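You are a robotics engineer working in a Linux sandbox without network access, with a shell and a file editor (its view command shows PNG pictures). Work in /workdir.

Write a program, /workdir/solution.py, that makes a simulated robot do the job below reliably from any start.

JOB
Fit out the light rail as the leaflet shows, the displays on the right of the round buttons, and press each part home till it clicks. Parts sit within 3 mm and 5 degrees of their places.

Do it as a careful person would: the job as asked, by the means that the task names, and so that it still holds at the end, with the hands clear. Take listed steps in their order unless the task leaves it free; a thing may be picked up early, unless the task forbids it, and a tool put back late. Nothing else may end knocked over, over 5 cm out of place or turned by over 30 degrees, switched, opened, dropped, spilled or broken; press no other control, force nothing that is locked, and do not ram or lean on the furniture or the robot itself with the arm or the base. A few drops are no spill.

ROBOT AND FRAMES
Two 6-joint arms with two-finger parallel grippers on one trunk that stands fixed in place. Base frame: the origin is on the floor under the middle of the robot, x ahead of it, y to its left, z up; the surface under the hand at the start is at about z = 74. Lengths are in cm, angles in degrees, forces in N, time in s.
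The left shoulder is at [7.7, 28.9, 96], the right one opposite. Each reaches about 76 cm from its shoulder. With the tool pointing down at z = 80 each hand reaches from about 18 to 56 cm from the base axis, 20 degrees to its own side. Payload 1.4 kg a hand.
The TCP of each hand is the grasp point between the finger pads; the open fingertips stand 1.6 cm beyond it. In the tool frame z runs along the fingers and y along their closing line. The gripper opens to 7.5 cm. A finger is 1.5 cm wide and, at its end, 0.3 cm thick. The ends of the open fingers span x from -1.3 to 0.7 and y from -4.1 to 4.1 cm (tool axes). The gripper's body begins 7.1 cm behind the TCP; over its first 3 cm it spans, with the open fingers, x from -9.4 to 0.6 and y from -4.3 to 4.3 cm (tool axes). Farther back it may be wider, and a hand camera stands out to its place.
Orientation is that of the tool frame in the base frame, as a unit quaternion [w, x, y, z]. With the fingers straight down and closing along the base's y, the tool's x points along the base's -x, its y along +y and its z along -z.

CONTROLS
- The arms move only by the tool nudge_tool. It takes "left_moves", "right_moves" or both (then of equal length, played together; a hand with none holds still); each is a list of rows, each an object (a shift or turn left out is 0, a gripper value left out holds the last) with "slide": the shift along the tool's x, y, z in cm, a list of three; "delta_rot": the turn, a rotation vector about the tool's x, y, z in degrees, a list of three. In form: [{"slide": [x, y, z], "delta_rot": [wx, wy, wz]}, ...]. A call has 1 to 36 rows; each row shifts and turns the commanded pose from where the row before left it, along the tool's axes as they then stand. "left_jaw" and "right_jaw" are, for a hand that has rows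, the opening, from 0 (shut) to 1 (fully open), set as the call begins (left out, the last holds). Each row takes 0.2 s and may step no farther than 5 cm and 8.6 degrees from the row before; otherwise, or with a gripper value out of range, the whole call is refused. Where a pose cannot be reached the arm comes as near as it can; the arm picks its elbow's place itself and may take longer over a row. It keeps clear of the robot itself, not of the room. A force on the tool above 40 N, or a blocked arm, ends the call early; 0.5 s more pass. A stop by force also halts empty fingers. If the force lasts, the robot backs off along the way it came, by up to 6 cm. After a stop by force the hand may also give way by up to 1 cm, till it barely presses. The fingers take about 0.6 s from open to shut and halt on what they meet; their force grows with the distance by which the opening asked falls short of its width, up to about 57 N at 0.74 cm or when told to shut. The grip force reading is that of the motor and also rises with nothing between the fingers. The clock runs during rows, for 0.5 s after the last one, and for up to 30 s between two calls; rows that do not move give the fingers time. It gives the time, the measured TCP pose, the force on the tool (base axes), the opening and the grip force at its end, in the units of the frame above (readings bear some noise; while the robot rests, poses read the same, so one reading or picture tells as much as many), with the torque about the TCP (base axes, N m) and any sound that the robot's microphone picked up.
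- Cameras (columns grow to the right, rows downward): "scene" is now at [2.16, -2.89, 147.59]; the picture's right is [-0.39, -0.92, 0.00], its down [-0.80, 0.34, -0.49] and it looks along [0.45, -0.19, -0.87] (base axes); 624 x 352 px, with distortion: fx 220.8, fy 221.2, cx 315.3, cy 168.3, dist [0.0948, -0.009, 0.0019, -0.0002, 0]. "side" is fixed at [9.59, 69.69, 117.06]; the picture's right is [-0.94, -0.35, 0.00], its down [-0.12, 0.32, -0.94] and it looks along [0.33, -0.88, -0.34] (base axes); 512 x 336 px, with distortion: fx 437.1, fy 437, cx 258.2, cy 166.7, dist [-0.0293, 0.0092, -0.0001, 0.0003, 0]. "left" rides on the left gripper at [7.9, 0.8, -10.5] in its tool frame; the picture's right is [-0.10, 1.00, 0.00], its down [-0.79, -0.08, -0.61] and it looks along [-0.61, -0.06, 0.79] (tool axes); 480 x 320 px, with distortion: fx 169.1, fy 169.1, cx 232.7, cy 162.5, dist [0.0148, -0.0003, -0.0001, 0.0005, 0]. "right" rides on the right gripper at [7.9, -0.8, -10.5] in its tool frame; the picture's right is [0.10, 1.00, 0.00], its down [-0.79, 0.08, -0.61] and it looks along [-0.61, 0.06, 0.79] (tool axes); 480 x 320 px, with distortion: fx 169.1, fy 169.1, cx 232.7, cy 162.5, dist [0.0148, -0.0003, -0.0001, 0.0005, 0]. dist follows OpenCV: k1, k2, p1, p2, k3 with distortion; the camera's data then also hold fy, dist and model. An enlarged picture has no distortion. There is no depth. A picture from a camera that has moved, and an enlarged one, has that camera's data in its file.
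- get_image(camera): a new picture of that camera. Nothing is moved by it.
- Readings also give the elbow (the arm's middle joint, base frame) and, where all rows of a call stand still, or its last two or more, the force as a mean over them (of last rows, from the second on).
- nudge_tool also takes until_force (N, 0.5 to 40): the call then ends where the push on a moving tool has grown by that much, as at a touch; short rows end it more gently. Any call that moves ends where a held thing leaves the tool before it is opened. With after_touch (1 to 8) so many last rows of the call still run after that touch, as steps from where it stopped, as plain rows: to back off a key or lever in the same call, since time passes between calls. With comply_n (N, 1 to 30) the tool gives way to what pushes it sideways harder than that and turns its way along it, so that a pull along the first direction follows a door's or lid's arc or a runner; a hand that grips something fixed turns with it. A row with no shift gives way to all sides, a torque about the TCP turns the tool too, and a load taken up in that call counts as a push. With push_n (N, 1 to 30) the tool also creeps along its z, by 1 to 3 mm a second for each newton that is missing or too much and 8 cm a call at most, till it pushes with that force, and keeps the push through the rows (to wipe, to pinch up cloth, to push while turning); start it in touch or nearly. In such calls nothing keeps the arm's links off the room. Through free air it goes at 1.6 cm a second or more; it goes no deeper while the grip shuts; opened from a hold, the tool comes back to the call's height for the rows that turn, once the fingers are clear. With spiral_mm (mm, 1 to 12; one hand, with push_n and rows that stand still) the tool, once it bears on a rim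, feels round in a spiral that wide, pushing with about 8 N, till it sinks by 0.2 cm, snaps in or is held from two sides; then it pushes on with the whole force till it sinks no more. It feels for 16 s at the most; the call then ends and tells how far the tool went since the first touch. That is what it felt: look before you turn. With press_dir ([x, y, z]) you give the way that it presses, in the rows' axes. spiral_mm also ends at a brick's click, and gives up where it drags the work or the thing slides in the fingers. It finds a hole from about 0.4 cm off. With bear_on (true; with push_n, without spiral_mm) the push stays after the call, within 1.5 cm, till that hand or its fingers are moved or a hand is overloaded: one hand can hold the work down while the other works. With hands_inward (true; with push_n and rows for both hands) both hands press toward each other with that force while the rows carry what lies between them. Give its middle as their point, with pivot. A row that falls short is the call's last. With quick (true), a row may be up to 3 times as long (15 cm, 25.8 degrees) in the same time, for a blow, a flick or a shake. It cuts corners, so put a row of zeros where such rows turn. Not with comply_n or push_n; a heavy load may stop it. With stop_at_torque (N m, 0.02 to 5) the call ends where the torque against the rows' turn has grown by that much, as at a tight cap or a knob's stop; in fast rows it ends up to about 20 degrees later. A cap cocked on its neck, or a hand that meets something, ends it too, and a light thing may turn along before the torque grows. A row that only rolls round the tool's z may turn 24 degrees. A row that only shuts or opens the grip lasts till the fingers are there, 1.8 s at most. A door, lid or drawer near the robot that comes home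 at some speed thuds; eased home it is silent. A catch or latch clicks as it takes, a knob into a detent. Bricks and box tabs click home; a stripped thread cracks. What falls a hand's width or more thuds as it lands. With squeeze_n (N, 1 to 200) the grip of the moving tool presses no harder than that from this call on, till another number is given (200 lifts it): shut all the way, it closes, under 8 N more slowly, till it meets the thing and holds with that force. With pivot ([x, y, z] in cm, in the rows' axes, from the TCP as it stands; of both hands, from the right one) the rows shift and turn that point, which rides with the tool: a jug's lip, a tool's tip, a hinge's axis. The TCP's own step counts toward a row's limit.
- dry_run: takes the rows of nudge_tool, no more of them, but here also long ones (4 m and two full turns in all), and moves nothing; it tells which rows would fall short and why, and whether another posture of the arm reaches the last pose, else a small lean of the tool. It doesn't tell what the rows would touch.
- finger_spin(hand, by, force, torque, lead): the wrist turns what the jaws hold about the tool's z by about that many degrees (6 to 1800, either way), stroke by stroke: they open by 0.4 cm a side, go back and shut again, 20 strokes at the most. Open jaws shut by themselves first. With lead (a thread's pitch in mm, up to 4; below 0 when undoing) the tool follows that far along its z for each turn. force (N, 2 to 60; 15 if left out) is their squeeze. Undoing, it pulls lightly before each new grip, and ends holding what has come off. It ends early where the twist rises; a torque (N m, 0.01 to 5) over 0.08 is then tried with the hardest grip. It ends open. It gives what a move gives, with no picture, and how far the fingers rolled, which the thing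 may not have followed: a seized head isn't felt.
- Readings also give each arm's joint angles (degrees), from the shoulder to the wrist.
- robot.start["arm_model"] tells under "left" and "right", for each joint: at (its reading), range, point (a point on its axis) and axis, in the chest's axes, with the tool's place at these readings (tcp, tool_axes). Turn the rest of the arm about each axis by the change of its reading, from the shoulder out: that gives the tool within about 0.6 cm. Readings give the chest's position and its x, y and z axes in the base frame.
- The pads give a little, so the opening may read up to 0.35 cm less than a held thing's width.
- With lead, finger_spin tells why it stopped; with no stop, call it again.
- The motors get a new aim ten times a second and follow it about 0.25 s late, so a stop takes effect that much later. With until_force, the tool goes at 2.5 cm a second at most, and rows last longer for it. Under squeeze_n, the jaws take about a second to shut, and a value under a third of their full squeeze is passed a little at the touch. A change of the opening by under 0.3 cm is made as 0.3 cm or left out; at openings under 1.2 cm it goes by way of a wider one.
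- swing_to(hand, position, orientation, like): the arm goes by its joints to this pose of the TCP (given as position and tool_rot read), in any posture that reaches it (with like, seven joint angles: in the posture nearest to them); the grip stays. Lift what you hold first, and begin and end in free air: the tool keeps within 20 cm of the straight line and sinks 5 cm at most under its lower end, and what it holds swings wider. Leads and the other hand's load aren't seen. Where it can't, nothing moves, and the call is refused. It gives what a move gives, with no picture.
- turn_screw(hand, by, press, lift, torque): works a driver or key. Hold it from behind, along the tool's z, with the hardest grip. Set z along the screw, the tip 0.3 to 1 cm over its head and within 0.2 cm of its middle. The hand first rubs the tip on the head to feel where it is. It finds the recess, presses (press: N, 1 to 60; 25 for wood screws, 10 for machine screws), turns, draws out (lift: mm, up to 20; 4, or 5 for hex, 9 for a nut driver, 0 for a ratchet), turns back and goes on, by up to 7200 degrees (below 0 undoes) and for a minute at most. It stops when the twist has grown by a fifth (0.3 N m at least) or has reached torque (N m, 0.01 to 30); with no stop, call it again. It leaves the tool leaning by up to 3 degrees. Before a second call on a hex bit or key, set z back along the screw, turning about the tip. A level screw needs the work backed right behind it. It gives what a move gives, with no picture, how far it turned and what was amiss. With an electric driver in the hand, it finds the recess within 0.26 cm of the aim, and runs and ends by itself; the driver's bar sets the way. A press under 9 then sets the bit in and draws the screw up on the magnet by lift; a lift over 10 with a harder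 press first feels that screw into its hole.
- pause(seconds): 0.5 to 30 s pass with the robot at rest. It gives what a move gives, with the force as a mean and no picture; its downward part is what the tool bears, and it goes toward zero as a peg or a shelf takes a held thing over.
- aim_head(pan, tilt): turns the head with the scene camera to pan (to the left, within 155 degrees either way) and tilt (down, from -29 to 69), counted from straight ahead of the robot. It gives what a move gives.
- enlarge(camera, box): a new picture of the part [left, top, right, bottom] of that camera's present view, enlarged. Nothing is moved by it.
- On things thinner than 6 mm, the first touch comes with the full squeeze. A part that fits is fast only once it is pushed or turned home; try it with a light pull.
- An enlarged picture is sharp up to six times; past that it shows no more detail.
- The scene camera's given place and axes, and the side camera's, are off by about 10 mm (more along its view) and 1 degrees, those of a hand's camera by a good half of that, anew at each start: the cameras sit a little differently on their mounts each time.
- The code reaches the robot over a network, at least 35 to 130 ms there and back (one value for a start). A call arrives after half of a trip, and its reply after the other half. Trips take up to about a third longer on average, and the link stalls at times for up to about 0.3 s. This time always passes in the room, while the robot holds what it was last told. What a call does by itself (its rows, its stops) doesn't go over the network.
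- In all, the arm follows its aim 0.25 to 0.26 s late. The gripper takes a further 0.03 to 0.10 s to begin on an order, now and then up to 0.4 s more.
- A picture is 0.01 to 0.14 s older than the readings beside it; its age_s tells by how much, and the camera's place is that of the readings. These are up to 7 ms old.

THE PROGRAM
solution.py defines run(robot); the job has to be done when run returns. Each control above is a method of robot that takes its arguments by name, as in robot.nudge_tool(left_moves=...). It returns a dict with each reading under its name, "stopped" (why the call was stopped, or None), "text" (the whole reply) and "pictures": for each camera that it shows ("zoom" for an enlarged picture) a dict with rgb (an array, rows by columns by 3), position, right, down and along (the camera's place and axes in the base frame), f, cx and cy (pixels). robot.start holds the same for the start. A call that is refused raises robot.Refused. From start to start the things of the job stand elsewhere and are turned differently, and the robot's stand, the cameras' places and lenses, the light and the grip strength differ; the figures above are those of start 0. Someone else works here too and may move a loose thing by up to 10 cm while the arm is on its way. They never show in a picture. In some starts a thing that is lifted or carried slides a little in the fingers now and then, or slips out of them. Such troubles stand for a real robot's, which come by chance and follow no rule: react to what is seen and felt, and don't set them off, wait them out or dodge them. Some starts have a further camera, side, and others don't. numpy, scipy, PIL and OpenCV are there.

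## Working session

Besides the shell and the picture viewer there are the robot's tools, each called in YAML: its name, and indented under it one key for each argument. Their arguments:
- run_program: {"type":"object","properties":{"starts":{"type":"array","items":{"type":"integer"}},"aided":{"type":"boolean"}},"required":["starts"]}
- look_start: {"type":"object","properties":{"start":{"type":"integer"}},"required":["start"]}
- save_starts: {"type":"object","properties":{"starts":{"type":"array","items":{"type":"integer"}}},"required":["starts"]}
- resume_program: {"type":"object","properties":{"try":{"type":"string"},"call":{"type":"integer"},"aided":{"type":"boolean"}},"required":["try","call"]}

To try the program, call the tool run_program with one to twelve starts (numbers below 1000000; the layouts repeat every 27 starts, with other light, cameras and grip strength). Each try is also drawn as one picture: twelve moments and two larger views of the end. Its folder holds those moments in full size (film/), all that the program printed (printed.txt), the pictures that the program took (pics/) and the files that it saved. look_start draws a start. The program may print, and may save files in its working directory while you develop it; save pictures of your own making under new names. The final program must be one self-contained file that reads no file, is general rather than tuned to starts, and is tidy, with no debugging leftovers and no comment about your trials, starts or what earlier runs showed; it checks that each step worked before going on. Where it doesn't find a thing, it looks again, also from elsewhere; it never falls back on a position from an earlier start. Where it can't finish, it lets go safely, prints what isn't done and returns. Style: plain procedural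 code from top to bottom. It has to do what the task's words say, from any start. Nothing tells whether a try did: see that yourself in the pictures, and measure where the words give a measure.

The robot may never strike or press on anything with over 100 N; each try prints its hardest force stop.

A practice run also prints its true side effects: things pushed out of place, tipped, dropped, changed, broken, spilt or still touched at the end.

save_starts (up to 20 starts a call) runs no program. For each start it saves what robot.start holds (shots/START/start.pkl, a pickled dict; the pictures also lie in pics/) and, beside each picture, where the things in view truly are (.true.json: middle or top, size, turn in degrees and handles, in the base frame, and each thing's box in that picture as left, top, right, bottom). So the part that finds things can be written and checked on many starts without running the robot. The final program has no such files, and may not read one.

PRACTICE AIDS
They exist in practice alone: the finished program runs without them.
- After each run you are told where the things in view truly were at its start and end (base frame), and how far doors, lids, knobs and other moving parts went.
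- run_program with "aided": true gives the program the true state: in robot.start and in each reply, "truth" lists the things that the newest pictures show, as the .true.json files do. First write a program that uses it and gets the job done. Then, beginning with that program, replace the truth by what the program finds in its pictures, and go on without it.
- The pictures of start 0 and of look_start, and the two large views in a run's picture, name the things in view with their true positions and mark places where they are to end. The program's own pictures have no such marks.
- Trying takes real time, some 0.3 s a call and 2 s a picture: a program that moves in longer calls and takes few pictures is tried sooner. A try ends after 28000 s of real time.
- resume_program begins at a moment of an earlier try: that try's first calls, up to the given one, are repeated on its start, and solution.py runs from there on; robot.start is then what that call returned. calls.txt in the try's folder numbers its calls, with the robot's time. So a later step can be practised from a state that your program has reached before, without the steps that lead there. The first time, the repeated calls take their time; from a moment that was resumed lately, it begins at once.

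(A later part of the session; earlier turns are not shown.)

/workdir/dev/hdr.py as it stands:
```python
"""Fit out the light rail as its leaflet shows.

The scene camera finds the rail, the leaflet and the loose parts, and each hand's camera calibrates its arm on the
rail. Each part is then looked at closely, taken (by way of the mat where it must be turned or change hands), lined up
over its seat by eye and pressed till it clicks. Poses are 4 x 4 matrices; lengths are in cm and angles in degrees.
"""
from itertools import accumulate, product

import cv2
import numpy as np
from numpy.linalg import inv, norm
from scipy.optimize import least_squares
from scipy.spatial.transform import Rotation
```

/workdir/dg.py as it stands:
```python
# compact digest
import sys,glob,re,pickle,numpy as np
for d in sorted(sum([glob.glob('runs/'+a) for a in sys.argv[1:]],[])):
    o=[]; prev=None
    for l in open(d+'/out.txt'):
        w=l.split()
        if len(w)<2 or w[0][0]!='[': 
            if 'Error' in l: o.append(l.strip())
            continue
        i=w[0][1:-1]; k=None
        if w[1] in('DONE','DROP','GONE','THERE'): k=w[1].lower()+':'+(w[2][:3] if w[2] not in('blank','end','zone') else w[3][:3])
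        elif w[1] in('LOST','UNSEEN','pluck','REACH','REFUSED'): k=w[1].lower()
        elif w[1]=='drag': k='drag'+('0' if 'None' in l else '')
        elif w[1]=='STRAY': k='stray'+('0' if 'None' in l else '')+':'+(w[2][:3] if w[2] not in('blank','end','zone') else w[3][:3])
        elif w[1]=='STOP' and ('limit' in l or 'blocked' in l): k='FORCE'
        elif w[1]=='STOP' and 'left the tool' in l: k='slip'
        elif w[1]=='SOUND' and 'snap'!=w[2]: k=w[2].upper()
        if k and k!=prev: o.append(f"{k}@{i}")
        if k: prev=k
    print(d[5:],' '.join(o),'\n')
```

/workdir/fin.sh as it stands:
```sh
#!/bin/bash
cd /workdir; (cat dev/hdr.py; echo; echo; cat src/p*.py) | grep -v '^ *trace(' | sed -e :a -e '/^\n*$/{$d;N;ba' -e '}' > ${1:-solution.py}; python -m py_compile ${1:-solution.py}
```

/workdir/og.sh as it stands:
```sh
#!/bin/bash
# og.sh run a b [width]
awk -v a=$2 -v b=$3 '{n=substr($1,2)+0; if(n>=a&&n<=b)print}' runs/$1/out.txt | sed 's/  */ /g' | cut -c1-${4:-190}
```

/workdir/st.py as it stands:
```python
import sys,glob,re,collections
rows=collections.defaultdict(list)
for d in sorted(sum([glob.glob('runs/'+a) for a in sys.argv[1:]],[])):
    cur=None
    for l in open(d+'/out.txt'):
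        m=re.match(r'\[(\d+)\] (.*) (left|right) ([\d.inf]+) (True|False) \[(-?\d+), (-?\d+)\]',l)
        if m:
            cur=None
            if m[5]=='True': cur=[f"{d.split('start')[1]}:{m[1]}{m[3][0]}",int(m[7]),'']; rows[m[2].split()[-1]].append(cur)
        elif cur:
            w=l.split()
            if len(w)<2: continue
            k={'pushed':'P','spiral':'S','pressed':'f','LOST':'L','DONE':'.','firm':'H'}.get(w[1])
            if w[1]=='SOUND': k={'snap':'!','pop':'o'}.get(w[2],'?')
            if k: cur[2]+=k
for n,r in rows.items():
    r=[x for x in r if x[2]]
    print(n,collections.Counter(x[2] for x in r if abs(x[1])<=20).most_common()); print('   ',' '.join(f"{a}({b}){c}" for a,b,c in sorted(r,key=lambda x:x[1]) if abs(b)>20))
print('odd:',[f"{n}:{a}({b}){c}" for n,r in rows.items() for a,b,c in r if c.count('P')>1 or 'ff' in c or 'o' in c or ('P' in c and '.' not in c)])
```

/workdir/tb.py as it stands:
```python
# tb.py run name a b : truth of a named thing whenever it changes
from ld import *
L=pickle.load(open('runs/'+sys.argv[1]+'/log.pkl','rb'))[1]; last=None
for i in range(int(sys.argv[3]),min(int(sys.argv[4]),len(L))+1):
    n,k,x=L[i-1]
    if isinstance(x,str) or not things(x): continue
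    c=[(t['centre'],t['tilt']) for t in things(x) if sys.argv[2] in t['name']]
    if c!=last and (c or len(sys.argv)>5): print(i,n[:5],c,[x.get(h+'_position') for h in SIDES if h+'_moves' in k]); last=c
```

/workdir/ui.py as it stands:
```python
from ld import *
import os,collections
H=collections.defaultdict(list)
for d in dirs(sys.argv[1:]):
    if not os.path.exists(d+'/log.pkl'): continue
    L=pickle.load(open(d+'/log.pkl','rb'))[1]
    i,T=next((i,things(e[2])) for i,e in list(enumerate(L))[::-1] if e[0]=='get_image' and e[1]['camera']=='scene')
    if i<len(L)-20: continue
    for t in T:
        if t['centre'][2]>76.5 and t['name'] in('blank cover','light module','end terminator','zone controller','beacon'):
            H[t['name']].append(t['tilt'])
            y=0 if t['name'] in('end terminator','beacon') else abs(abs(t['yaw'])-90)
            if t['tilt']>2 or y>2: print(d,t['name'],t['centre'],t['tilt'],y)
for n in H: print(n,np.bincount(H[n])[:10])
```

run_program:
  starts: [54,55,56,57,58,59,60,62,63,64,66,70]
  aided: true

```text
start 54: the program ran to its end; ended at 1183 s after 700 calls; force stops 0; side effects: none; picture: runs/016_start54/film.png
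truly, at the start (base frame, cm): end terminator middle [50.6, -11.6, 75.0], turned -92.0 degrees; zone controller middle [55.9, -20.3, 75.6], turned 61.0 degrees; light module middle [55.2, -36.9, 75.3], turned -49.0 degrees; blank cover middle [28.4, -26.8, 75.1], turned -165.0 degrees; light module middle [48.0, 20.3, 75.3], turned 5.0 degrees; blank cover middle [67.0, -45.2, 75.1], turned -157.0 degrees; light module middle [30.7, -15.3, 75.3], turned 12.0 degrees; blank cover middle [30.5, -46.3, 75.1], turned -71.0 degrees; light module middle [36.7, 6.8, 75.3], turned 33.0 degrees; end terminator middle [33.2, -4.4, 75.0], turned 87.0 degrees; beacon middle [64.8, 11.4, 75.5], turned 26.0 degrees
truly, at the end (base frame, cm): end terminator middle [43.0, -40.4, 77.1], turned -135.0 degrees; zone controller middle [43.0, 0.8, 77.2], turned -90.0 degrees; light module middle [43.0, -5.7, 76.9], turned -90.0 degrees; blank cover middle [43.0, -20.6, 76.7], turned 91.0 degrees; light module middle [43.0, -15.6, 76.9], turned -90.0 degrees; blank cover middle [43.0, -30.5, 76.7], turned 90.0 degrees; light module middle [43.0, -25.5, 76.9], turned -90.0 degrees; blank cover middle [43.0, -10.7, 76.7], turned 90.0 degrees; light module middle [43.0, -35.5, 76.9], turned -90.0 degrees; end terminator middle [43.0, 5.4, 77.1], turned -133.0 degrees; beacon middle [43.0, 2.0, 80.3], turned 175.0 degrees
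Done: every part has clicked home on the rail.

start 55: the program ran to its end; ended at 1096 s after 658 calls; force stops 0; side effects: none; picture: runs/016_start55/film.png
truly, at the start (base frame, cm): end terminator middle [54.5, 23.7, 75.0], turned -35.0 degrees; zone controller middle [41.4, 14.6, 75.6], turned 58.0 degrees; light module middle [59.3, -14.9, 75.3], turned -81.0 degrees; blank cover middle [58.1, -24.9, 75.1], turned -113.0 degrees; light module middle [51.1, 38.7, 75.3], turned 25.0 degrees; blank cover middle [54.3, -0.3, 75.1], turned 97.0 degrees; light module middle [41.3, -34.0, 75.3], turned -75.0 degrees; blank cover middle [57.6, -33.8, 75.1], turned 9.0 degrees; light module middle [29.9, 8.6, 75.3], turned -22.0 degrees; end terminator middle [55.9, 50.4, 75.0], turned -88.0 degrees; beacon middle [54.5, 5.8, 75.5], turned -10.0 degrees
truly, at the end (base frame, cm): end terminator middle [48.0, -15.4, 77.1], turned -126.0 degrees; zone controller middle [48.0, 25.8, 77.2], turned -90.0 degrees; light module middle [48.0, 19.3, 76.9], turned -90.0 degrees; blank cover middle [48.0, 4.4, 76.7], turned -90.0 degrees; light module middle [48.0, 9.4, 76.9], turned -90.0 degrees; blank cover middle [48.0, -5.5, 76.7], turned 90.0 degrees; light module middle [48.0, -0.5, 76.9], turned -90.0 degrees; blank cover middle [48.0, 14.3, 76.7], turned -91.0 degrees; light module middle [48.0, -10.5, 76.9], turned -90.0 degrees; end terminator middle [48.0, 30.4, 77.1], turned 56.0 degrees; beacon middle [48.0, 27.0, 80.3], turned 132.0 degrees
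Done: every part has clicked home on the rail.

start 56: the program ran to its end; ended at 1050 s after 640 calls; force stops 0; side effects: none; picture: runs/016_start56/film.png
truly, at the start (base frame, cm): end terminator middle [55.6, 3.9, 75.0], turned -61.0 degrees; zone controller middle [62.9, -4.5, 75.6], turned -76.0 degrees; light module middle [30.3, -21.1, 75.3], turned 41.0 degrees; blank cover middle [56.4, -27.5, 75.1], turned 49.0 degrees; light module middle [44.2, 21.2, 75.3], turned 136.0 degrees; blank cover middle [64.7, -53.9, 75.1], turned -43.0 degrees; light module middle [42.0, -4.0, 75.3], turned -174.0 degrees; blank cover middle [44.0, -44.5, 75.1], turned 56.0 degrees; light module middle [54.6, -13.2, 75.3], turned 70.0 degrees; end terminator middle [34.2, 21.0, 75.0], turned 18.0 degrees; beacon middle [62.0, 19.4, 75.5], turned 0.0 degrees
truly, at the end (base frame, cm): end terminator middle [48.0, 10.4, 77.1], turned -132.0 degrees; zone controller middle [48.0, 5.8, 77.2], turned -90.0 degrees; light module middle [48.0, -0.7, 76.9], turned -90.0 degrees; blank cover middle [48.0, -15.6, 76.7], turned 89.0 degrees; light module middle [48.0, -10.6, 76.9], turned -90.0 degrees; blank cover middle [48.0, -25.5, 76.7], turned -90.0 degrees; light module middle [48.0, -20.5, 76.9], turned -90.0 degrees; blank cover middle [48.0, -5.7, 76.7], turned 89.0 degrees; light module middle [48.0, -30.5, 76.9], turned -90.0 degrees; end terminator middle [48.0, -35.4, 77.1], turned -132.0 degrees; beacon middle [48.0, 7.0, 80.3], turned 103.0 degrees
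Done: every part has clicked home on the rail.

start 57: the program ran to its end; ended at 1347 s after 732 calls; force stops 0; side effects: none; picture: runs/016_start57/film.png
truly, at the start (base frame, cm): end terminator middle [39.6, 21.8, 75.0], turned 124.0 degrees; zone controller middle [33.6, 13.0, 75.6], turned 62.0 degrees; light module middle [62.8, -46.4, 75.3], turned -16.0 degrees; blank cover middle [29.4, -22.5, 75.1], turned 58.0 degrees; light module middle [60.3, 8.9, 75.3], turned 80.0 degrees; blank cover middle [73.9, -44.7, 75.1], turned -5.0 degrees; light module middle [31.9, -13.0, 75.3], turned -155.0 degrees; blank cover middle [50.3, -9.1, 75.1], turned -157.0 degrees; light module middle [46.9, 16.3, 75.3], turned -70.0 degrees; end terminator middle [47.1, 7.2, 75.0], turned 78.0 degrees; beacon middle [53.6, 18.1, 75.5], turned 112.0 degrees
truly, at the end (base frame, cm): end terminator middle [43.0, -40.4, 77.1], turned -135.0 degrees; zone controller middle [43.0, 0.8, 77.2], turned -90.0 degrees; light module middle [43.0, -5.7, 76.9], turned -90.0 degrees; blank cover middle [43.0, -30.5, 76.7], turned 88.0 degrees; light module middle [43.0, -15.6, 76.9], turned -90.0 degrees; blank cover middle [43.0, -20.6, 76.7], turned -90.0 degrees; light module middle [43.0, -25.5, 76.9], turned -89.0 degrees; blank cover middle [43.0, -10.7, 76.7], turned 90.0 degrees; light module middle [43.0, -35.5, 76.9], turned -91.0 degrees; end terminator middle [43.0, 5.4, 77.1], turned 15.0 degrees; beacon middle [43.0, 2.0, 80.3], turned 68.0 degrees
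Done: every part has clicked home on the rail.

start 58: the program ran to its end; ended at 967 s after 599 calls; force stops 0; side effects: none; picture: runs/016_start58/film.png
truly, at the start (base frame, cm): end terminator middle [36.4, 1.6, 75.0], turned -64.0 degrees; zone controller middle [58.9, -35.9, 75.6], turned -111.0 degrees; light module middle [56.1, -46.0, 75.3], turned 169.0 degrees; blank cover middle [32.1, -42.8, 75.1], turned -131.0 degrees; light module middle [58.5, 0.8, 75.3], turned 96.0 degrees; blank cover middle [66.7, -51.0, 75.1], turned -178.0 degrees; light module middle [48.5, -19.2, 75.3], turned 72.0 degrees; blank cover middle [47.3, -4.0, 75.1], turned -10.0 degrees; light module middle [50.9, 12.0, 75.3], turned 144.0 degrees; end terminator middle [26.0, 2.1, 75.0], turned -3.0 degrees; beacon middle [57.8, 26.2, 75.5], turned 117.0 degrees
truly, at the end (base frame, cm): end terminator middle [43.0, -40.4, 77.1], turned -178.0 degrees; zone controller middle [43.0, 0.8, 77.2], turned -90.0 degrees; light module middle [43.0, -5.7, 76.9], turned -90.0 degrees; blank cover middle [43.0, -10.7, 76.7], turned -90.0 degrees; light module middle [43.0, -15.6, 76.9], turned -90.0 degrees; blank cover middle [43.0, -30.5, 76.7], turned 90.0 degrees; light module middle [43.0, -25.5, 76.9], turned -90.0 degrees; blank cover middle [43.0, -20.6, 76.7], turned 90.0 degrees; light module middle [43.0, -35.5, 76.9], turned -90.0 degrees; end terminator middle [43.0, 5.4, 77.1], turned 143.0 degrees; beacon middle [43.0, 2.0, 80.3], turned 61.0 degrees
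Done: every part has clicked home on the rail.

start 59: the program ran to its end; ended at 1078 s after 675 calls; force stops 0; side effects: none; picture: runs/016_start59/film.png
truly, at the start (base frame, cm): end terminator middle [56.1, 36.9, 75.0], turned -52.0 degrees; zone controller middle [61.2, -23.8, 75.6], turned 105.0 degrees; light module middle [52.4, -37.6, 75.3], turned 155.0 degrees; blank cover middle [70.7, -36.3, 75.1], turned 21.0 degrees; light module middle [60.8, 15.4, 75.3], turned 113.0 degrees; blank cover middle [61.3, -10.7, 75.1], turned -134.0 degrees; light module middle [51.7, -52.1, 75.3], turned 23.0 degrees; blank cover middle [25.4, -27.8, 75.1], turned -92.0 degrees; light module middle [39.5, 17.7, 75.3], turned 47.0 degrees; end terminator middle [43.5, -0.5, 75.0], turned 146.0 degrees; beacon middle [48.3, 23.5, 75.5], turned 89.0 degrees
truly, at the end (base frame, cm): end terminator middle [48.0, 15.4, 77.1], turned -115.0 degrees; zone controller middle [48.0, 10.8, 77.2], turned -90.0 degrees; light module middle [48.0, 4.3, 76.9], turned -90.0 degrees; blank cover middle [48.0, -20.5, 76.7], turned -89.0 degrees; light module middle [48.0, -5.6, 76.9], turned -90.0 degrees; blank cover middle [48.0, -0.7, 76.7], turned -90.0 degrees; light module middle [48.0, -15.5, 76.9], turned -90.0 degrees; blank cover middle [48.0, -10.6, 76.7], turned 90.0 degrees; light module middle [48.0, -25.5, 76.9], turned -89.0 degrees; end terminator middle [48.0, -30.4, 77.1], turned -120.0 degrees; beacon middle [48.0, 12.0, 80.3], turned 74.0 degrees
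Done: every part has clicked home on the rail.

start 60: the program ran to its end; ended at 1022 s after 621 calls; force stops 0; side effects: none; picture: runs/016_start60/film.png
truly, at the start (base frame, cm): end terminator middle [41.5, 8.5, 75.0], turned 3.0 degrees; zone controller middle [56.4, -4.5, 75.6], turned 115.0 degrees; light module middle [58.7, -51.1, 75.3], turned 88.0 degrees; blank cover middle [35.2, -56.2, 75.1], turned -72.0 degrees; light module middle [29.9, 10.6, 75.3], turned -13.0 degrees; blank cover middle [57.1, -36.1, 75.1], turned 180.0 degrees; light module middle [36.6, -15.9, 75.3], turned 105.0 degrees; blank cover middle [56.7, -25.7, 75.1], turned -148.0 degrees; light module middle [69.7, 14.5, 75.3], turned -71.0 degrees; end terminator middle [54.3, 2.1, 75.0], turned -13.0 degrees; beacon middle [53.8, -12.5, 75.5], turned -58.0 degrees
truly, at the end (base frame, cm): end terminator middle [48.0, -40.4, 77.1], turned -122.0 degrees; zone controller middle [48.0, 0.8, 77.2], turned -90.0 degrees; light module middle [48.0, -5.7, 76.9], turned -90.0 degrees; blank cover middle [48.0, -10.7, 76.7], turned 90.0 degrees; light module middle [48.0, -15.6, 76.9], turned -90.0 degrees; blank cover middle [48.0, -30.5, 76.7], turned 91.0 degrees; light module middle [48.0, -25.5, 76.9], turned -91.0 degrees; blank cover middle [48.0, -20.6, 76.7], turned -89.0 degrees; light module middle [48.0, -35.5, 76.9], turned -90.0 degrees; end terminator middle [48.0, 5.4, 77.1], turned 156.0 degrees; beacon middle [48.0, 2.0, 80.3], turned 33.0 degrees
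Done: every part has clicked home on the rail.

start 62: the program ran to its end; ended at 967 s after 593 calls; force stops 1, the hardest at 40 N; side effects: none; picture: runs/016_start62/film.png
truly, at the start (base frame, cm): end terminator middle [72.0, 32.5, 75.0], turned -126.0 degrees; zone controller middle [55.9, 9.7, 75.6], turned 174.0 degrees; light module middle [32.0, -21.8, 75.3], turned -51.0 degrees; blank cover middle [52.5, -21.8, 75.1], turned 8.0 degrees; light module middle [36.6, 25.1, 75.3], turned 125.0 degrees; blank cover middle [62.7, -31.7, 75.1], turned -148.0 degrees; light module middle [39.5, -7.2, 75.3], turned -91.0 degrees; blank cover middle [54.5, -4.0, 75.1], turned 156.0 degrees; light module middle [68.7, 42.1, 75.3], turned 39.0 degrees; end terminator middle [63.1, 29.5, 75.0], turned -73.0 degrees; beacon middle [50.0, 37.4, 75.5], turned -78.0 degrees
truly, at the end (base frame, cm): end terminator middle [48.0, 20.4, 77.1], turned 100.0 degrees; zone controller middle [48.0, 15.8, 77.2], turned -90.0 degrees; light module middle [48.0, 9.3, 76.9], turned -89.0 degrees; blank cover middle [48.0, -5.6, 76.7], turned 91.0 degrees; light module middle [48.0, -0.6, 76.9], turned -90.0 degrees; blank cover middle [48.0, -15.5, 76.7], turned -90.0 degrees; light module middle [48.0, -10.5, 76.9], turned -89.0 degrees; blank cover middle [48.0, 4.3, 76.7], turned 90.0 degrees; light module middle [48.0, -20.5, 76.9], turned -89.0 degrees; end terminator middle [48.0, -25.4, 77.1], turned -129.0 degrees; beacon middle [48.0, 17.0, 80.3], turned 83.0 degrees
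Done: every part has clicked home on the rail.

start 63: the program ran to its end; ended at 935 s after 582 calls; force stops 0; side effects: none; picture: runs/016_start63/film.png
truly, at the start (base frame, cm): end terminator middle [55.4, 2.5, 75.0], turned -116.0 degrees; zone controller middle [63.1, -5.6, 75.6], turned 69.0 degrees; light module middle [54.4, -15.3, 75.3], turned 62.0 degrees; blank cover middle [49.3, -48.4, 75.1], turned 45.0 degrees; light module middle [62.1, 34.7, 75.3], turned -113.0 degrees; blank cover middle [33.6, -38.9, 75.1], turned -24.0 degrees; light module middle [56.1, -34.6, 75.3], turned 112.0 degrees; blank cover middle [31.3, -17.9, 75.1], turned 68.0 degrees; light module middle [53.7, 21.4, 75.3], turned 83.0 degrees; end terminator middle [38.9, 13.1, 75.0], turned -170.0 degrees; beacon middle [38.3, 23.1, 75.5], turned -32.0 degrees
truly, at the end (base frame, cm): end terminator middle [48.0, 15.4, 77.1], turned -146.0 degrees; zone controller middle [48.0, 10.8, 77.2], turned -90.0 degrees; light module middle [48.0, 4.3, 76.9], turned -90.0 degrees; blank cover middle [48.0, -0.7, 76.7], turned 90.0 degrees; light module middle [48.0, -5.6, 76.9], turned -90.0 degrees; blank cover middle [48.0, -20.5, 76.7], turned -89.0 degrees; light module middle [48.0, -15.5, 76.9], turned -90.0 degrees; blank cover middle [48.0, -10.6, 76.7], turned 90.0 degrees; light module middle [48.0, -25.5, 76.9], turned -91.0 degrees; end terminator middle [48.0, -30.4, 77.1], turned -120.0 degrees; beacon middle [48.0, 12.0, 80.3], turned 59.0 degrees
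Done: every part has clicked home on the rail.

start 64: the program ran to its end; ended at 962 s after 609 calls; force stops 0; side effects: none; picture: runs/016_start64/film.png
truly, at the start (base frame, cm): end terminator middle [30.8, 4.6, 75.0], turned -82.0 degrees; zone controller middle [28.8, 13.3, 75.6], turned -40.0 degrees; light module middle [50.6, -36.3, 75.3], turned -159.0 degrees; blank cover middle [67.8, -33.9, 75.1], turned 159.0 degrees; light module middle [44.4, 35.9, 75.3], turned 78.0 degrees; blank cover middle [61.7, -8.8, 75.1], turned 140.0 degrees; light module middle [54.3, -23.1, 75.3], turned -25.0 degrees; blank cover middle [37.7, 6.3, 75.1], turned -151.0 degrees; light module middle [58.8, 40.8, 75.3], turned 35.0 degrees; end terminator middle [55.3, 20.9, 75.0], turned -53.0 degrees; beacon middle [59.8, 12.5, 75.5], turned -57.0 degrees
truly, at the end (base frame, cm): end terminator middle [48.0, -25.4, 77.1], turned -123.0 degrees; zone controller middle [48.0, 15.8, 77.2], turned -90.0 degrees; light module middle [48.0, 9.3, 76.9], turned -90.0 degrees; blank cover middle [48.0, -15.5, 76.7], turned -91.0 degrees; light module middle [48.0, -0.6, 76.9], turned -90.0 degrees; blank cover middle [48.0, -5.6, 76.7], turned 90.0 degrees; light module middle [48.0, -10.5, 76.9], turned -90.0 degrees; blank cover middle [48.0, 4.3, 76.7], turned 90.0 degrees; light module middle [48.0, -20.5, 76.9], turned -90.0 degrees; end terminator middle [48.0, 20.4, 77.1], turned -127.0 degrees; beacon middle [48.0, 17.0, 80.3], turned 43.0 degrees
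Done: every part has clicked home on the rail.

start 66: the program ran to its end; ended at 963 s after 592 calls; force stops 0; side effects: none; picture: runs/016_start66/film.png
truly, at the start (base frame, cm): end terminator middle [38.8, 18.8, 75.0], turned 27.0 degrees; zone controller middle [56.3, -1.6, 75.6], turned -69.0 degrees; light module middle [60.4, -25.0, 75.3], turned 89.0 degrees; blank cover middle [66.1, -45.8, 75.1], turned 5.0 degrees; light module middle [57.4, 26.0, 75.3], turned -12.0 degrees; blank cover middle [71.6, -28.4, 75.1], turned -58.0 degrees; light module middle [54.1, -13.4, 75.3], turned -79.0 degrees; blank cover middle [31.6, -35.3, 75.1], turned 165.0 degrees; light module middle [54.1, 13.8, 75.3], turned -163.0 degrees; end terminator middle [41.8, 29.8, 75.0], turned 72.0 degrees; beacon middle [36.6, -4.7, 75.5], turned -21.0 degrees
truly, at the end (base frame, cm): end terminator middle [48.0, 20.4, 77.1], turned 134.0 degrees; zone controller middle [48.0, 15.8, 77.2], turned -90.0 degrees; light module middle [48.0, 9.3, 76.9], turned -90.0 degrees; blank cover middle [48.0, -5.6, 76.7], turned -90.0 degrees; light module middle [48.0, -0.6, 76.9], turned -90.0 degrees; blank cover middle [48.0, -15.5, 76.7], turned 90.0 degrees; light module middle [48.0, -10.5, 76.9], turned -91.0 degrees; blank cover middle [48.0, 4.3, 76.7], turned -90.0 degrees; light module middle [48.0, -20.5, 76.9], turned -91.0 degrees; end terminator middle [48.0, -25.4, 77.1], turned -103.0 degrees; beacon middle [48.0, 17.0, 80.3], turned -101.0 degrees
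Done: every part has clicked home on the rail.

start 70: the program ran to its end; ended at 1006 s after 610 calls; force stops 0; side effects: none; picture: runs/016_start70/film.png
truly, at the start (base frame, cm): end terminator middle [53.2, 27.7, 75.0], turned 112.0 degrees; zone controller middle [54.8, -34.8, 75.6], turned 147.0 degrees; light module middle [38.1, -30.1, 75.3], turned 19.0 degrees; blank cover middle [37.6, -48.5, 75.1], turned 87.0 degrees; light module middle [41.2, 25.8, 75.3], turned 119.0 degrees; blank cover middle [35.1, -40.4, 75.1], turned 162.0 degrees; light module middle [54.4, 1.2, 75.3], turned 135.0 degrees; blank cover middle [41.7, -10.0, 75.1], turned -64.0 degrees; light module middle [33.5, -3.1, 75.3], turned -38.0 degrees; end terminator middle [55.4, -6.4, 75.0], turned 92.0 degrees; beacon middle [54.9, -16.1, 75.5], turned 169.0 degrees
truly, at the end (base frame, cm): end terminator middle [48.0, -35.4, 77.1], turned 33.0 degrees; zone controller middle [48.0, 5.8, 77.2], turned -90.0 degrees; light module middle [48.0, -0.7, 76.9], turned -90.0 degrees; blank cover middle [48.0, -15.6, 76.7], turned -90.0 degrees; light module middle [48.0, -10.6, 76.9], turned -90.0 degrees; blank cover middle [48.0, -5.7, 76.7], turned -91.0 degrees; light module middle [48.0, -20.5, 76.9], turned -90.0 degrees; blank cover middle [48.0, -25.5, 76.7], turned -89.0 degrees; light module middle [48.0, -30.5, 76.9], turned -90.0 degrees; end terminator middle [48.0, 10.4, 77.1], turned 82.0 degrees; beacon middle [48.0, 7.0, 80.3], turned 151.0 degrees
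Done: every part has clicked home on the rail.
```

```bash
cd /workdir && cp -r src src_016; python dg.py '016_*' | grep . | sed 's/done:[a-z]*@[0-9]* //g' | cut -c1-200; python ui.py '016_*'; grep -n "STOP" runs/016_*/out.txt | grep -v "it sank\|leaves\|left the\|slipped" | cut -c1-190 | head; python st.py '016_*' | cut -c1-200 | tail -22
```

```text
016_start54 slip@437 lost@437 
016_start55 
016_start56 
016_start57 slip@90 lost@90 slip@317 lost@317 drag@575 
016_start58 
016_start59 slip@384 lost@384 
016_start60 
016_start62 lost@129 FORCE@179 
016_start63 
016_start64 drag0@304 
016_start66 slip@183 lost@183 
016_start70 slip@311 lost@311 
end terminator [24]
zone controller [12]
light module [48]
blank cover [36]
beacon [12]
runs/016_start62/out.txt:96:[179] STOP in row 4 (right hand): the force on the tool passed its limit at 40 N (the readings are from after the stop); the commande
cover [('PS!f.', 19), ('!P.', 6), ('PSPS!f.', 3), ('PSPS', 2), ('P!S.', 2), ('PSfff', 1), ('PS!P.', 1), ('L', 1), ('PS!.', 1)]
    64:93r(-35)!P. 59:56r(-25)PSPS 59:111r(-25)PS!P. 62:56r(-25)PS!f. 62:123r(-25)L 59:157r(30)P!f.
terminator []
    54:286r(45)!P. 54:314l(45)P!f. 55:275r(45)P!f. 55:346l(45)!P. 56:231r(45)P!f. 56:290l(45)P!f. 57:260r(45)!P. 57:352l(45)!P. 58:194r(45)!P. 58:246r(45)P!f. 59:256r(45)!P. 59:302l(45)P!f. 60:190r(45
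module [('P!Sf.', 45), ('L', 1), ('PSP!Sf.', 1)]
    59:529r(-25)P!Sf. 62:263l(-25)P!Sf.
controller [('PS!f.', 8), ('!P.', 3)]
    70:522r(-25)PS!f.
beacon []
    54:655r(45)P!f. 55:616l(45)P!f. 56:598l(45)P!f. 57:522l(45)P!f. 58:549l(45)P!f. 59:630l(45)P!f. 60:575l(45)P!f. 63:537l(45)P!f. 64:521l(45)P!f. 66:549l(45)P!f. 70:567r(50)P!f. 62:495l(55)P!f.
odd: ['cover:54:93r(15)PSPS', 'cover:54:196r(5)PSfff', 'cover:55:113r(-20)PSPS', 'cover:55:167r(-20)PS!P.', 'cover:56:151r(0)PSPS!f.', 'cover:59:56r(-25)PSPS', 'cover:59:111r(-25)PS!P.', 'cover:63:95r
```

```bash
cd /workdir && ./og.sh 016_start62 120 200 140 | grep -v " rail\| slid"; echo; ./og.sh 016_start54 196 262 130 | grep -v " rail\| slid\| held"
```

```text
[120] DONE blank cover
[123] seen [-0.14 0.1 -0.02 0.04 -0.11 -0.03] 0.68 0.86
[123] blank cover right 2.32 True [-25, -25] [ 62.72 -32.57] [ 48.15 -16.35]
[125] check [-0.08 -0.16 -0.07 -0.01 -0.02 -0.25] 0.72
[128] at [ 0.1 0.1 0.1 -0.36 0.03 0.28] [-3.8, 0.1, 0.1]
[129] shut 0.00
[129] LOST
[139] SURVEY [('blank cover', [68.0, -35.0, 75.0, -0.0, -0.0, 35.0])]
[142] seen [-0.49 0.19 -0.02 -0. -0.15 -0.57] 0.65 0.77
[142] blank cover right 4.03 False [-40, -40] [ 67.03 -35.32] [30. 10.]
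[144] check [ 0.1 -0.15 -0.12 -0.08 0.06 -0.31] 0.88
[147] at [ 0.17 0.06 -0.05 -0.25 0.04 0.14] [-3.2, 0.7, 0.4]
[148] shut 3.91
[151] held [-0.14 -0.01 0.06 0.08 -0.04 -0.14] 0.59 37
[153] held [ 0. -0. 0.01 -0.01 -0.15 0.01] 0.62 41
[155] lower 0.52 [-0.5, -1.0, 6.1]
[155] down [ 0.25 0.19 0.56 0.18 -1.3 0.6 ] [-0.5, -1.0, 6.1]
[160] seen [ 0.76 -0.02 0. 0.04 -0.07 0.97] 0.84 0.75
[160] blank cover right 0.00 True [0, 0] [29.64 10.67] [ 48.15 -16.35]
[162] check [ 0.04 -0.03 0.19 0.04 0.02 0.18] 0.76
[165] at [0.19 0.03 0.02 0.1 0.12 0.02] [1.2, 2.0, 0.0]
[166] shut 3.91
[169] held [ 0.12 0.01 -0.38 0.04 -0.15 -0.13] 0.98 55
[172] held [ 0.01 0. -0.01 0.01 -0.01 -0.01] 0.98 56
[172] off [-0.21 0.26 6.35 0.44 0.5 -0.31]
[175] held [ 0.01 0. -0.01 0.01 0.01 -0.02] 0.94 49
[175] off [ 0.05 -0.15 2.72 -0.28 -0.23 0.06]
[178] held [ 0.01 0. -0.01 0.01 0.01 -0.01] 0.95 47
[178] off [-0.05 -0. 1.33 -0.28 -0.27 0.08]
[179] STOP in row 4 (right hand): the force on the tool passed its limit at 40 N (the readings are from after the stop); the commande
[179] pushed [-0.14 0.01 0.47 -0.5 -0.09 0.09] [-1.2, -0.3, -0.5] 284.1
[180] spiral [-0.38 0.14 0.46 -2.23 -1.9 -0.13] [3.1, 4.5, 10.8] 301.3 / [-0.06, -0.06, 0.09]
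[183] held [ 0.01 0. -0.01 0.01 -0.03 -0.01] 0.86 37
[183] off [ 0.01 0.01 0.53 -2.15 -2.26 0. ]
[192] SOUND snap
[192] pressed 20 [-0.28 0.14 -0.02] [-0.9, -4.4, 20.7]
[193] DONE blank cover
[197] seen [ 0.31 0.04 -0.33 1.37 0.09 0. ] 0.56 0.96
[197] end terminator left 8.15 False [-25, 5] [63.06 29.66] [30.19 11.08]
[199] check [ 0.05 -0.16 0.12 0.02 0.01 -0.23] 0.91

[196] seen [-1.05 -0.02 0.23 -0.2 0.19 0.54] 0.72 0.73
[196] blank cover right 0.18 True [5, 5] [30.17 15.04] [ 41.17 -31.94]
[198] check [0.1 0.12 0.09 0.01 0.01 0.38] 0.83
[201] at [-0.08 -0.04 0.04 0.13 0.07 -0.07] [-0.9, -0.2, 0.3]
[202] shut 2.90
[208] off [ 0.07 0.33 6.15 13.43 -0.51 0.05]
[211] off [-0.07 0.11 2.17 0.58 0.37 -0.12]
[214] off [-0.05 -0.09 1.4 -0.25 0.24 -0.13]
[215] pushed [ 0.05 -0.15 -0.88 -0.64 0.07 -0.08] [5.2, 0.1, 14.4] 348.8
[216] spiral [-0.31 -0.19 -0.67 0.05 -2.39 0.72] [-0.6, -4.6, 4.7] 365.7 / [-0.08, 0.1, 0.06]
[219] off [ 0. -0.13 -0.62 0.31 -2.74 0.56]
[227] pressed 20 [0.08 0.16 0.51] [-1.0, -2.8, 20.4]
[228] pressed 30 [-0.26 0.23 0.01] [-3.7, -4.1, 29.5]
[229] pressed 30 [-0.26 0.22 -0.03] [-3.0, -4.5, 30.4]
[234] at [-0.13 -0.05 -0.11 0.13 -0.12 -0.07] [0.5, -0.8, 0.0]
[235] shut 2.94
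[242] lower 0.48 [-1.9, -2.3, 3.7]
[242] down [ 0.16 -0.15 0.4 -0.42 0.18 0.1 ] [-1.9, -2.3, 3.7]
[247] seen [ 0. 0.14 -0.03 -0.1 0.05 -0.14] 0.77 0.64
[247] blank cover right 0.17 True [5, 5] [30.03 15.06] [ 41.17 -31.94]
[249] check [-0.08 0.24 0.18 0.01 -0.02 0.37] 0.89
[252] at [-0.01 0. 0.04 -0.05 0.07 -0.01] [1.3, 2.8, -0.9]
[253] shut 2.90
[259] off [ 0.12 -0.01 6.41 1.54 0.01 0.2 ]
[262] off [-0.01 -0.02 2.45 0.13 0.32 -0.25]
```

```bash
cd /workdir && OMP_NUM_THREADS=1 python oi.py 016_start54 196 93 016_start55 113 016_start59 56 2>&1 | cut -c1-170; python tb.py 016_start62 "blank cover" 123 130 | cut -c1-200
```

```text
== 016_start54 196 blank cover
[205] held [-0.14 -0.01 0.28 0.05 0.46 -0.05] 0.52 27
[205] slid 0.15 [ 0.28 0.01 -0.06 0.01 -0.28 0.03] 0.61 33
[205] slid 0.33 [ 0.51 -0.02 -0.46 -0.02 1.53 -0.02] 0.84 49
[214] off [-0.05 -0.09 1.4 -0.25 0.24 -0.13] | true [-0.1 -0.6  2.7] 90.0 12 held 0.82 41
[215] pushed [ 0.05 -0.15 -0.88 -0.64 0.07 -0.08] [5.2, 0.1, 14.4] 348.8 | true [-0.  -0.7  0.7] 90.0 12
[216] spiral [-0.31 -0.19 -0.67 0.05 -2.39 0.72] [-0.6, -4.6, 4.7] 365.7 / [-0.08, 0. | true [-0.1 -0.7  0.7] 90.0 12
[227] pressed 20 [0.08 0.16 0.51] [-1.0, -2.8, 20.4] | true [-0.  -0.5  0.6] 91.0 17
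[228] pressed 30 [-0.26 0.23 0.01] [-3.7, -4.1, 29.5] | true [-0.  -0.5  0.6] 91.0 17
[229] pressed 30 [-0.26 0.22 -0.03] [-3.0, -4.5, 30.4] | true [-0.  -0.5  0.6] 91.0 17
== 016_start54 93 blank cover
[102] held [ 0.26 -0. -0.6 -0.02 -1.2 0.03] 0.66 42
[102] slid 0.15 [-0.22 -0. -0.13 -0.01 -0.12 0.04] 0.64 37
[111] off [-0.01 -0.08 1.35 -0.2 -0.41 -0.12] | true [ 0.1 -0.1  1. ] 90.0 1 held 0.59 35
[112] pushed [-0.17 -0.03 0.63 -0.41 0.66 -0.41] [-0.3, -6.4, 14.3] 163.1 | true [0.  0.  0.4] 90.0 3
[113] spiral [-0.16 -0.23 0.72 2.42 1.26 -1.77] [2.7, -8.0, 14.0] 179.8 / [-0.1, 0.0, | true [0.  0.  0.5] 88.0 5
[126] off [ 0.08 0.04 1.2 -0.21 0.02 0.09] | true [ 0.1 -0.   0.9] 90.0 2 held 0.89 55
[127] pushed [-0.16 0.02 0.6 -0.48 1.53 -0.21] [0.8, -8.4, 16.9] 190.2 | true [0.  0.  0.4] 90.0 4
[128] spiral [-0.25 -0.13 0.81 1.72 0.99 -3.26] [-0.2, -11.0, 15.2] 207.0 / [-0.11, 0 | true [0.  0.  0.6] 87.0 4
== 016_start55 113 blank cover
[122] held [-0.2 0. 0.1 0.02 1.33 -0.02] 0.73 37
[122] slid 0.15 [-0.19 0. 0.08 0.02 1.22 -0.03] 0.75 38
[137] off [ 0.1 0.1 1. 0.03 0.09 -0.02] | true [0.1 0.3 0.8] -90.0 0 held 0.82 30
[138] pushed [ 0.15 0.13 0.62 0.2 -0.21 -0.02] [-1.5, -1.0, 14.0] 216.4 | true [0.1 0.3 0.8] -90.0 0
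[139] spiral [-0.01 0.04 0.55 3. 0.09 1.15] [-1.7, -4.7, 9.1] 233.4 / [0.01, 0.03, -0 | true [0.  0.4 0.7] -89.0 3
[152] off [ 0.02 -0.09 1.02 -0.4 -0.29 0.26] | true [0.  0.1 0.8] -90.0 1 held 0.83 31
[153] pushed [-0.12 0.01 0.6 -0.09 -0.2 0.35] [-2.0, -1.0, 14.6] 244.6 | true [-0.2  0.3  0.8] -90.0 0
[154] spiral [-0.35 -0.23 0.57 3.3 1. 2.25] [-1.7, -3.0, 9.0] 261.4 / [-0.08, -0.07,  | true [-0.2  0.3  0.7] -88.0 4
== 016_start59 56 blank cover
[65] held [-0.1 -0.01 -0.07 0. -0.48 0. ] 0.55 34
[65] slid 0.15 [-0.09 -0. -0.08 0. -0.42 -0. ] 0.57 35
[65] slid 0.33 [-0.51 0. 0.57 -0.03 -5.09 0.03] 0.89 51
[74] off [ 0.02 0.02 1.29 -0.13 -0.2 0.19] | true [-0.5  0.1  1.5] -90.0 5 held 0.71 34
[75] pushed [ 0.03 0.08 0.33 -0.11 -0.1 0.01] [1.6, -1.3, 15.2] 96.3 | true [-0.5  0.   0.8] -90.0 5
[76] spiral [ 0.24 0.05 0.4 -0.12 1.82 -0.11] [-3.9, -3.9, 5.0] 113.1 / [-0.02, 0.22, | true [-0.3  0.   0.7] -91.0 7
[95] off [-0.06 0.29 0.71 0.47 0.26 0.01] | true [-0.6  0.3  0.9] -90.0 5 held 0.78 31
[96] pushed [ 0.07 0.3 0.2 0.23 0.15 -0.24] [-4.6, -2.3, 13.7] 125.1 | true [-0.5  0.1  0.8] -91.0 4
[97] spiral [ 0.42 0.36 0.27 -0.01 2.68 -0.36] [-1.9, -3.7, 6.0] 141.9 / [0.0, 0.16,  | true [-0.4  0.1  0.7] -91.0 7
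123 enlar [([48.0, -5.6, 76.7], 0), ([62.7, -31.7, 75.1], 0), ([48.0, 4.3, 76.7], 0)] []
127 nudge [([48.0, -5.6, 76.7], 0), ([67.3, -34.3, 75.1], 0), ([48.0, 4.3, 76.7], 0)] [[62.01, -32.33, 78.86]]
```

```bash
cd /workdir && ./fin.sh && python - <<'E'
import ast,re,collections
s=open('solution.py').read(); t=ast.parse(s)
names=collections.Counter(n.id for n in ast.walk(t) if isinstance(n,ast.Name) and isinstance(n.ctx,ast.Load))
for n in t.body:
    if isinstance(n,ast.FunctionDef):
        if not names[n.name] and n.name!='run': print('unused fn',n.name)
        ld={x.id for x in ast.walk(n) if isinstance(x,ast.Name) and isinstance(x.ctx,ast.Load)}
        for x in ast.walk(n):
            v=x.id if isinstance(x,ast.Name) and isinstance(x.ctx,ast.Store) else x.arg if isinstance(x,ast.arg) else None
            if v and v not in ld and v!='_': print('unused',n.name,v)
    elif isinstance(n,ast.Assign):
        for x in ast.walk(n):
            if isinstance(x,ast.Name) and isinstance(x.ctx,ast.Store) and not names[x.id]: print('unused const',x.id)
print(re.findall(r'truth|open\(|pickle|trace|\n\n\n\n',s), max(map(len,s.splitlines())), len(s.splitlines()))
E
```

```text
unused presence cell
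[] 120 1732
```

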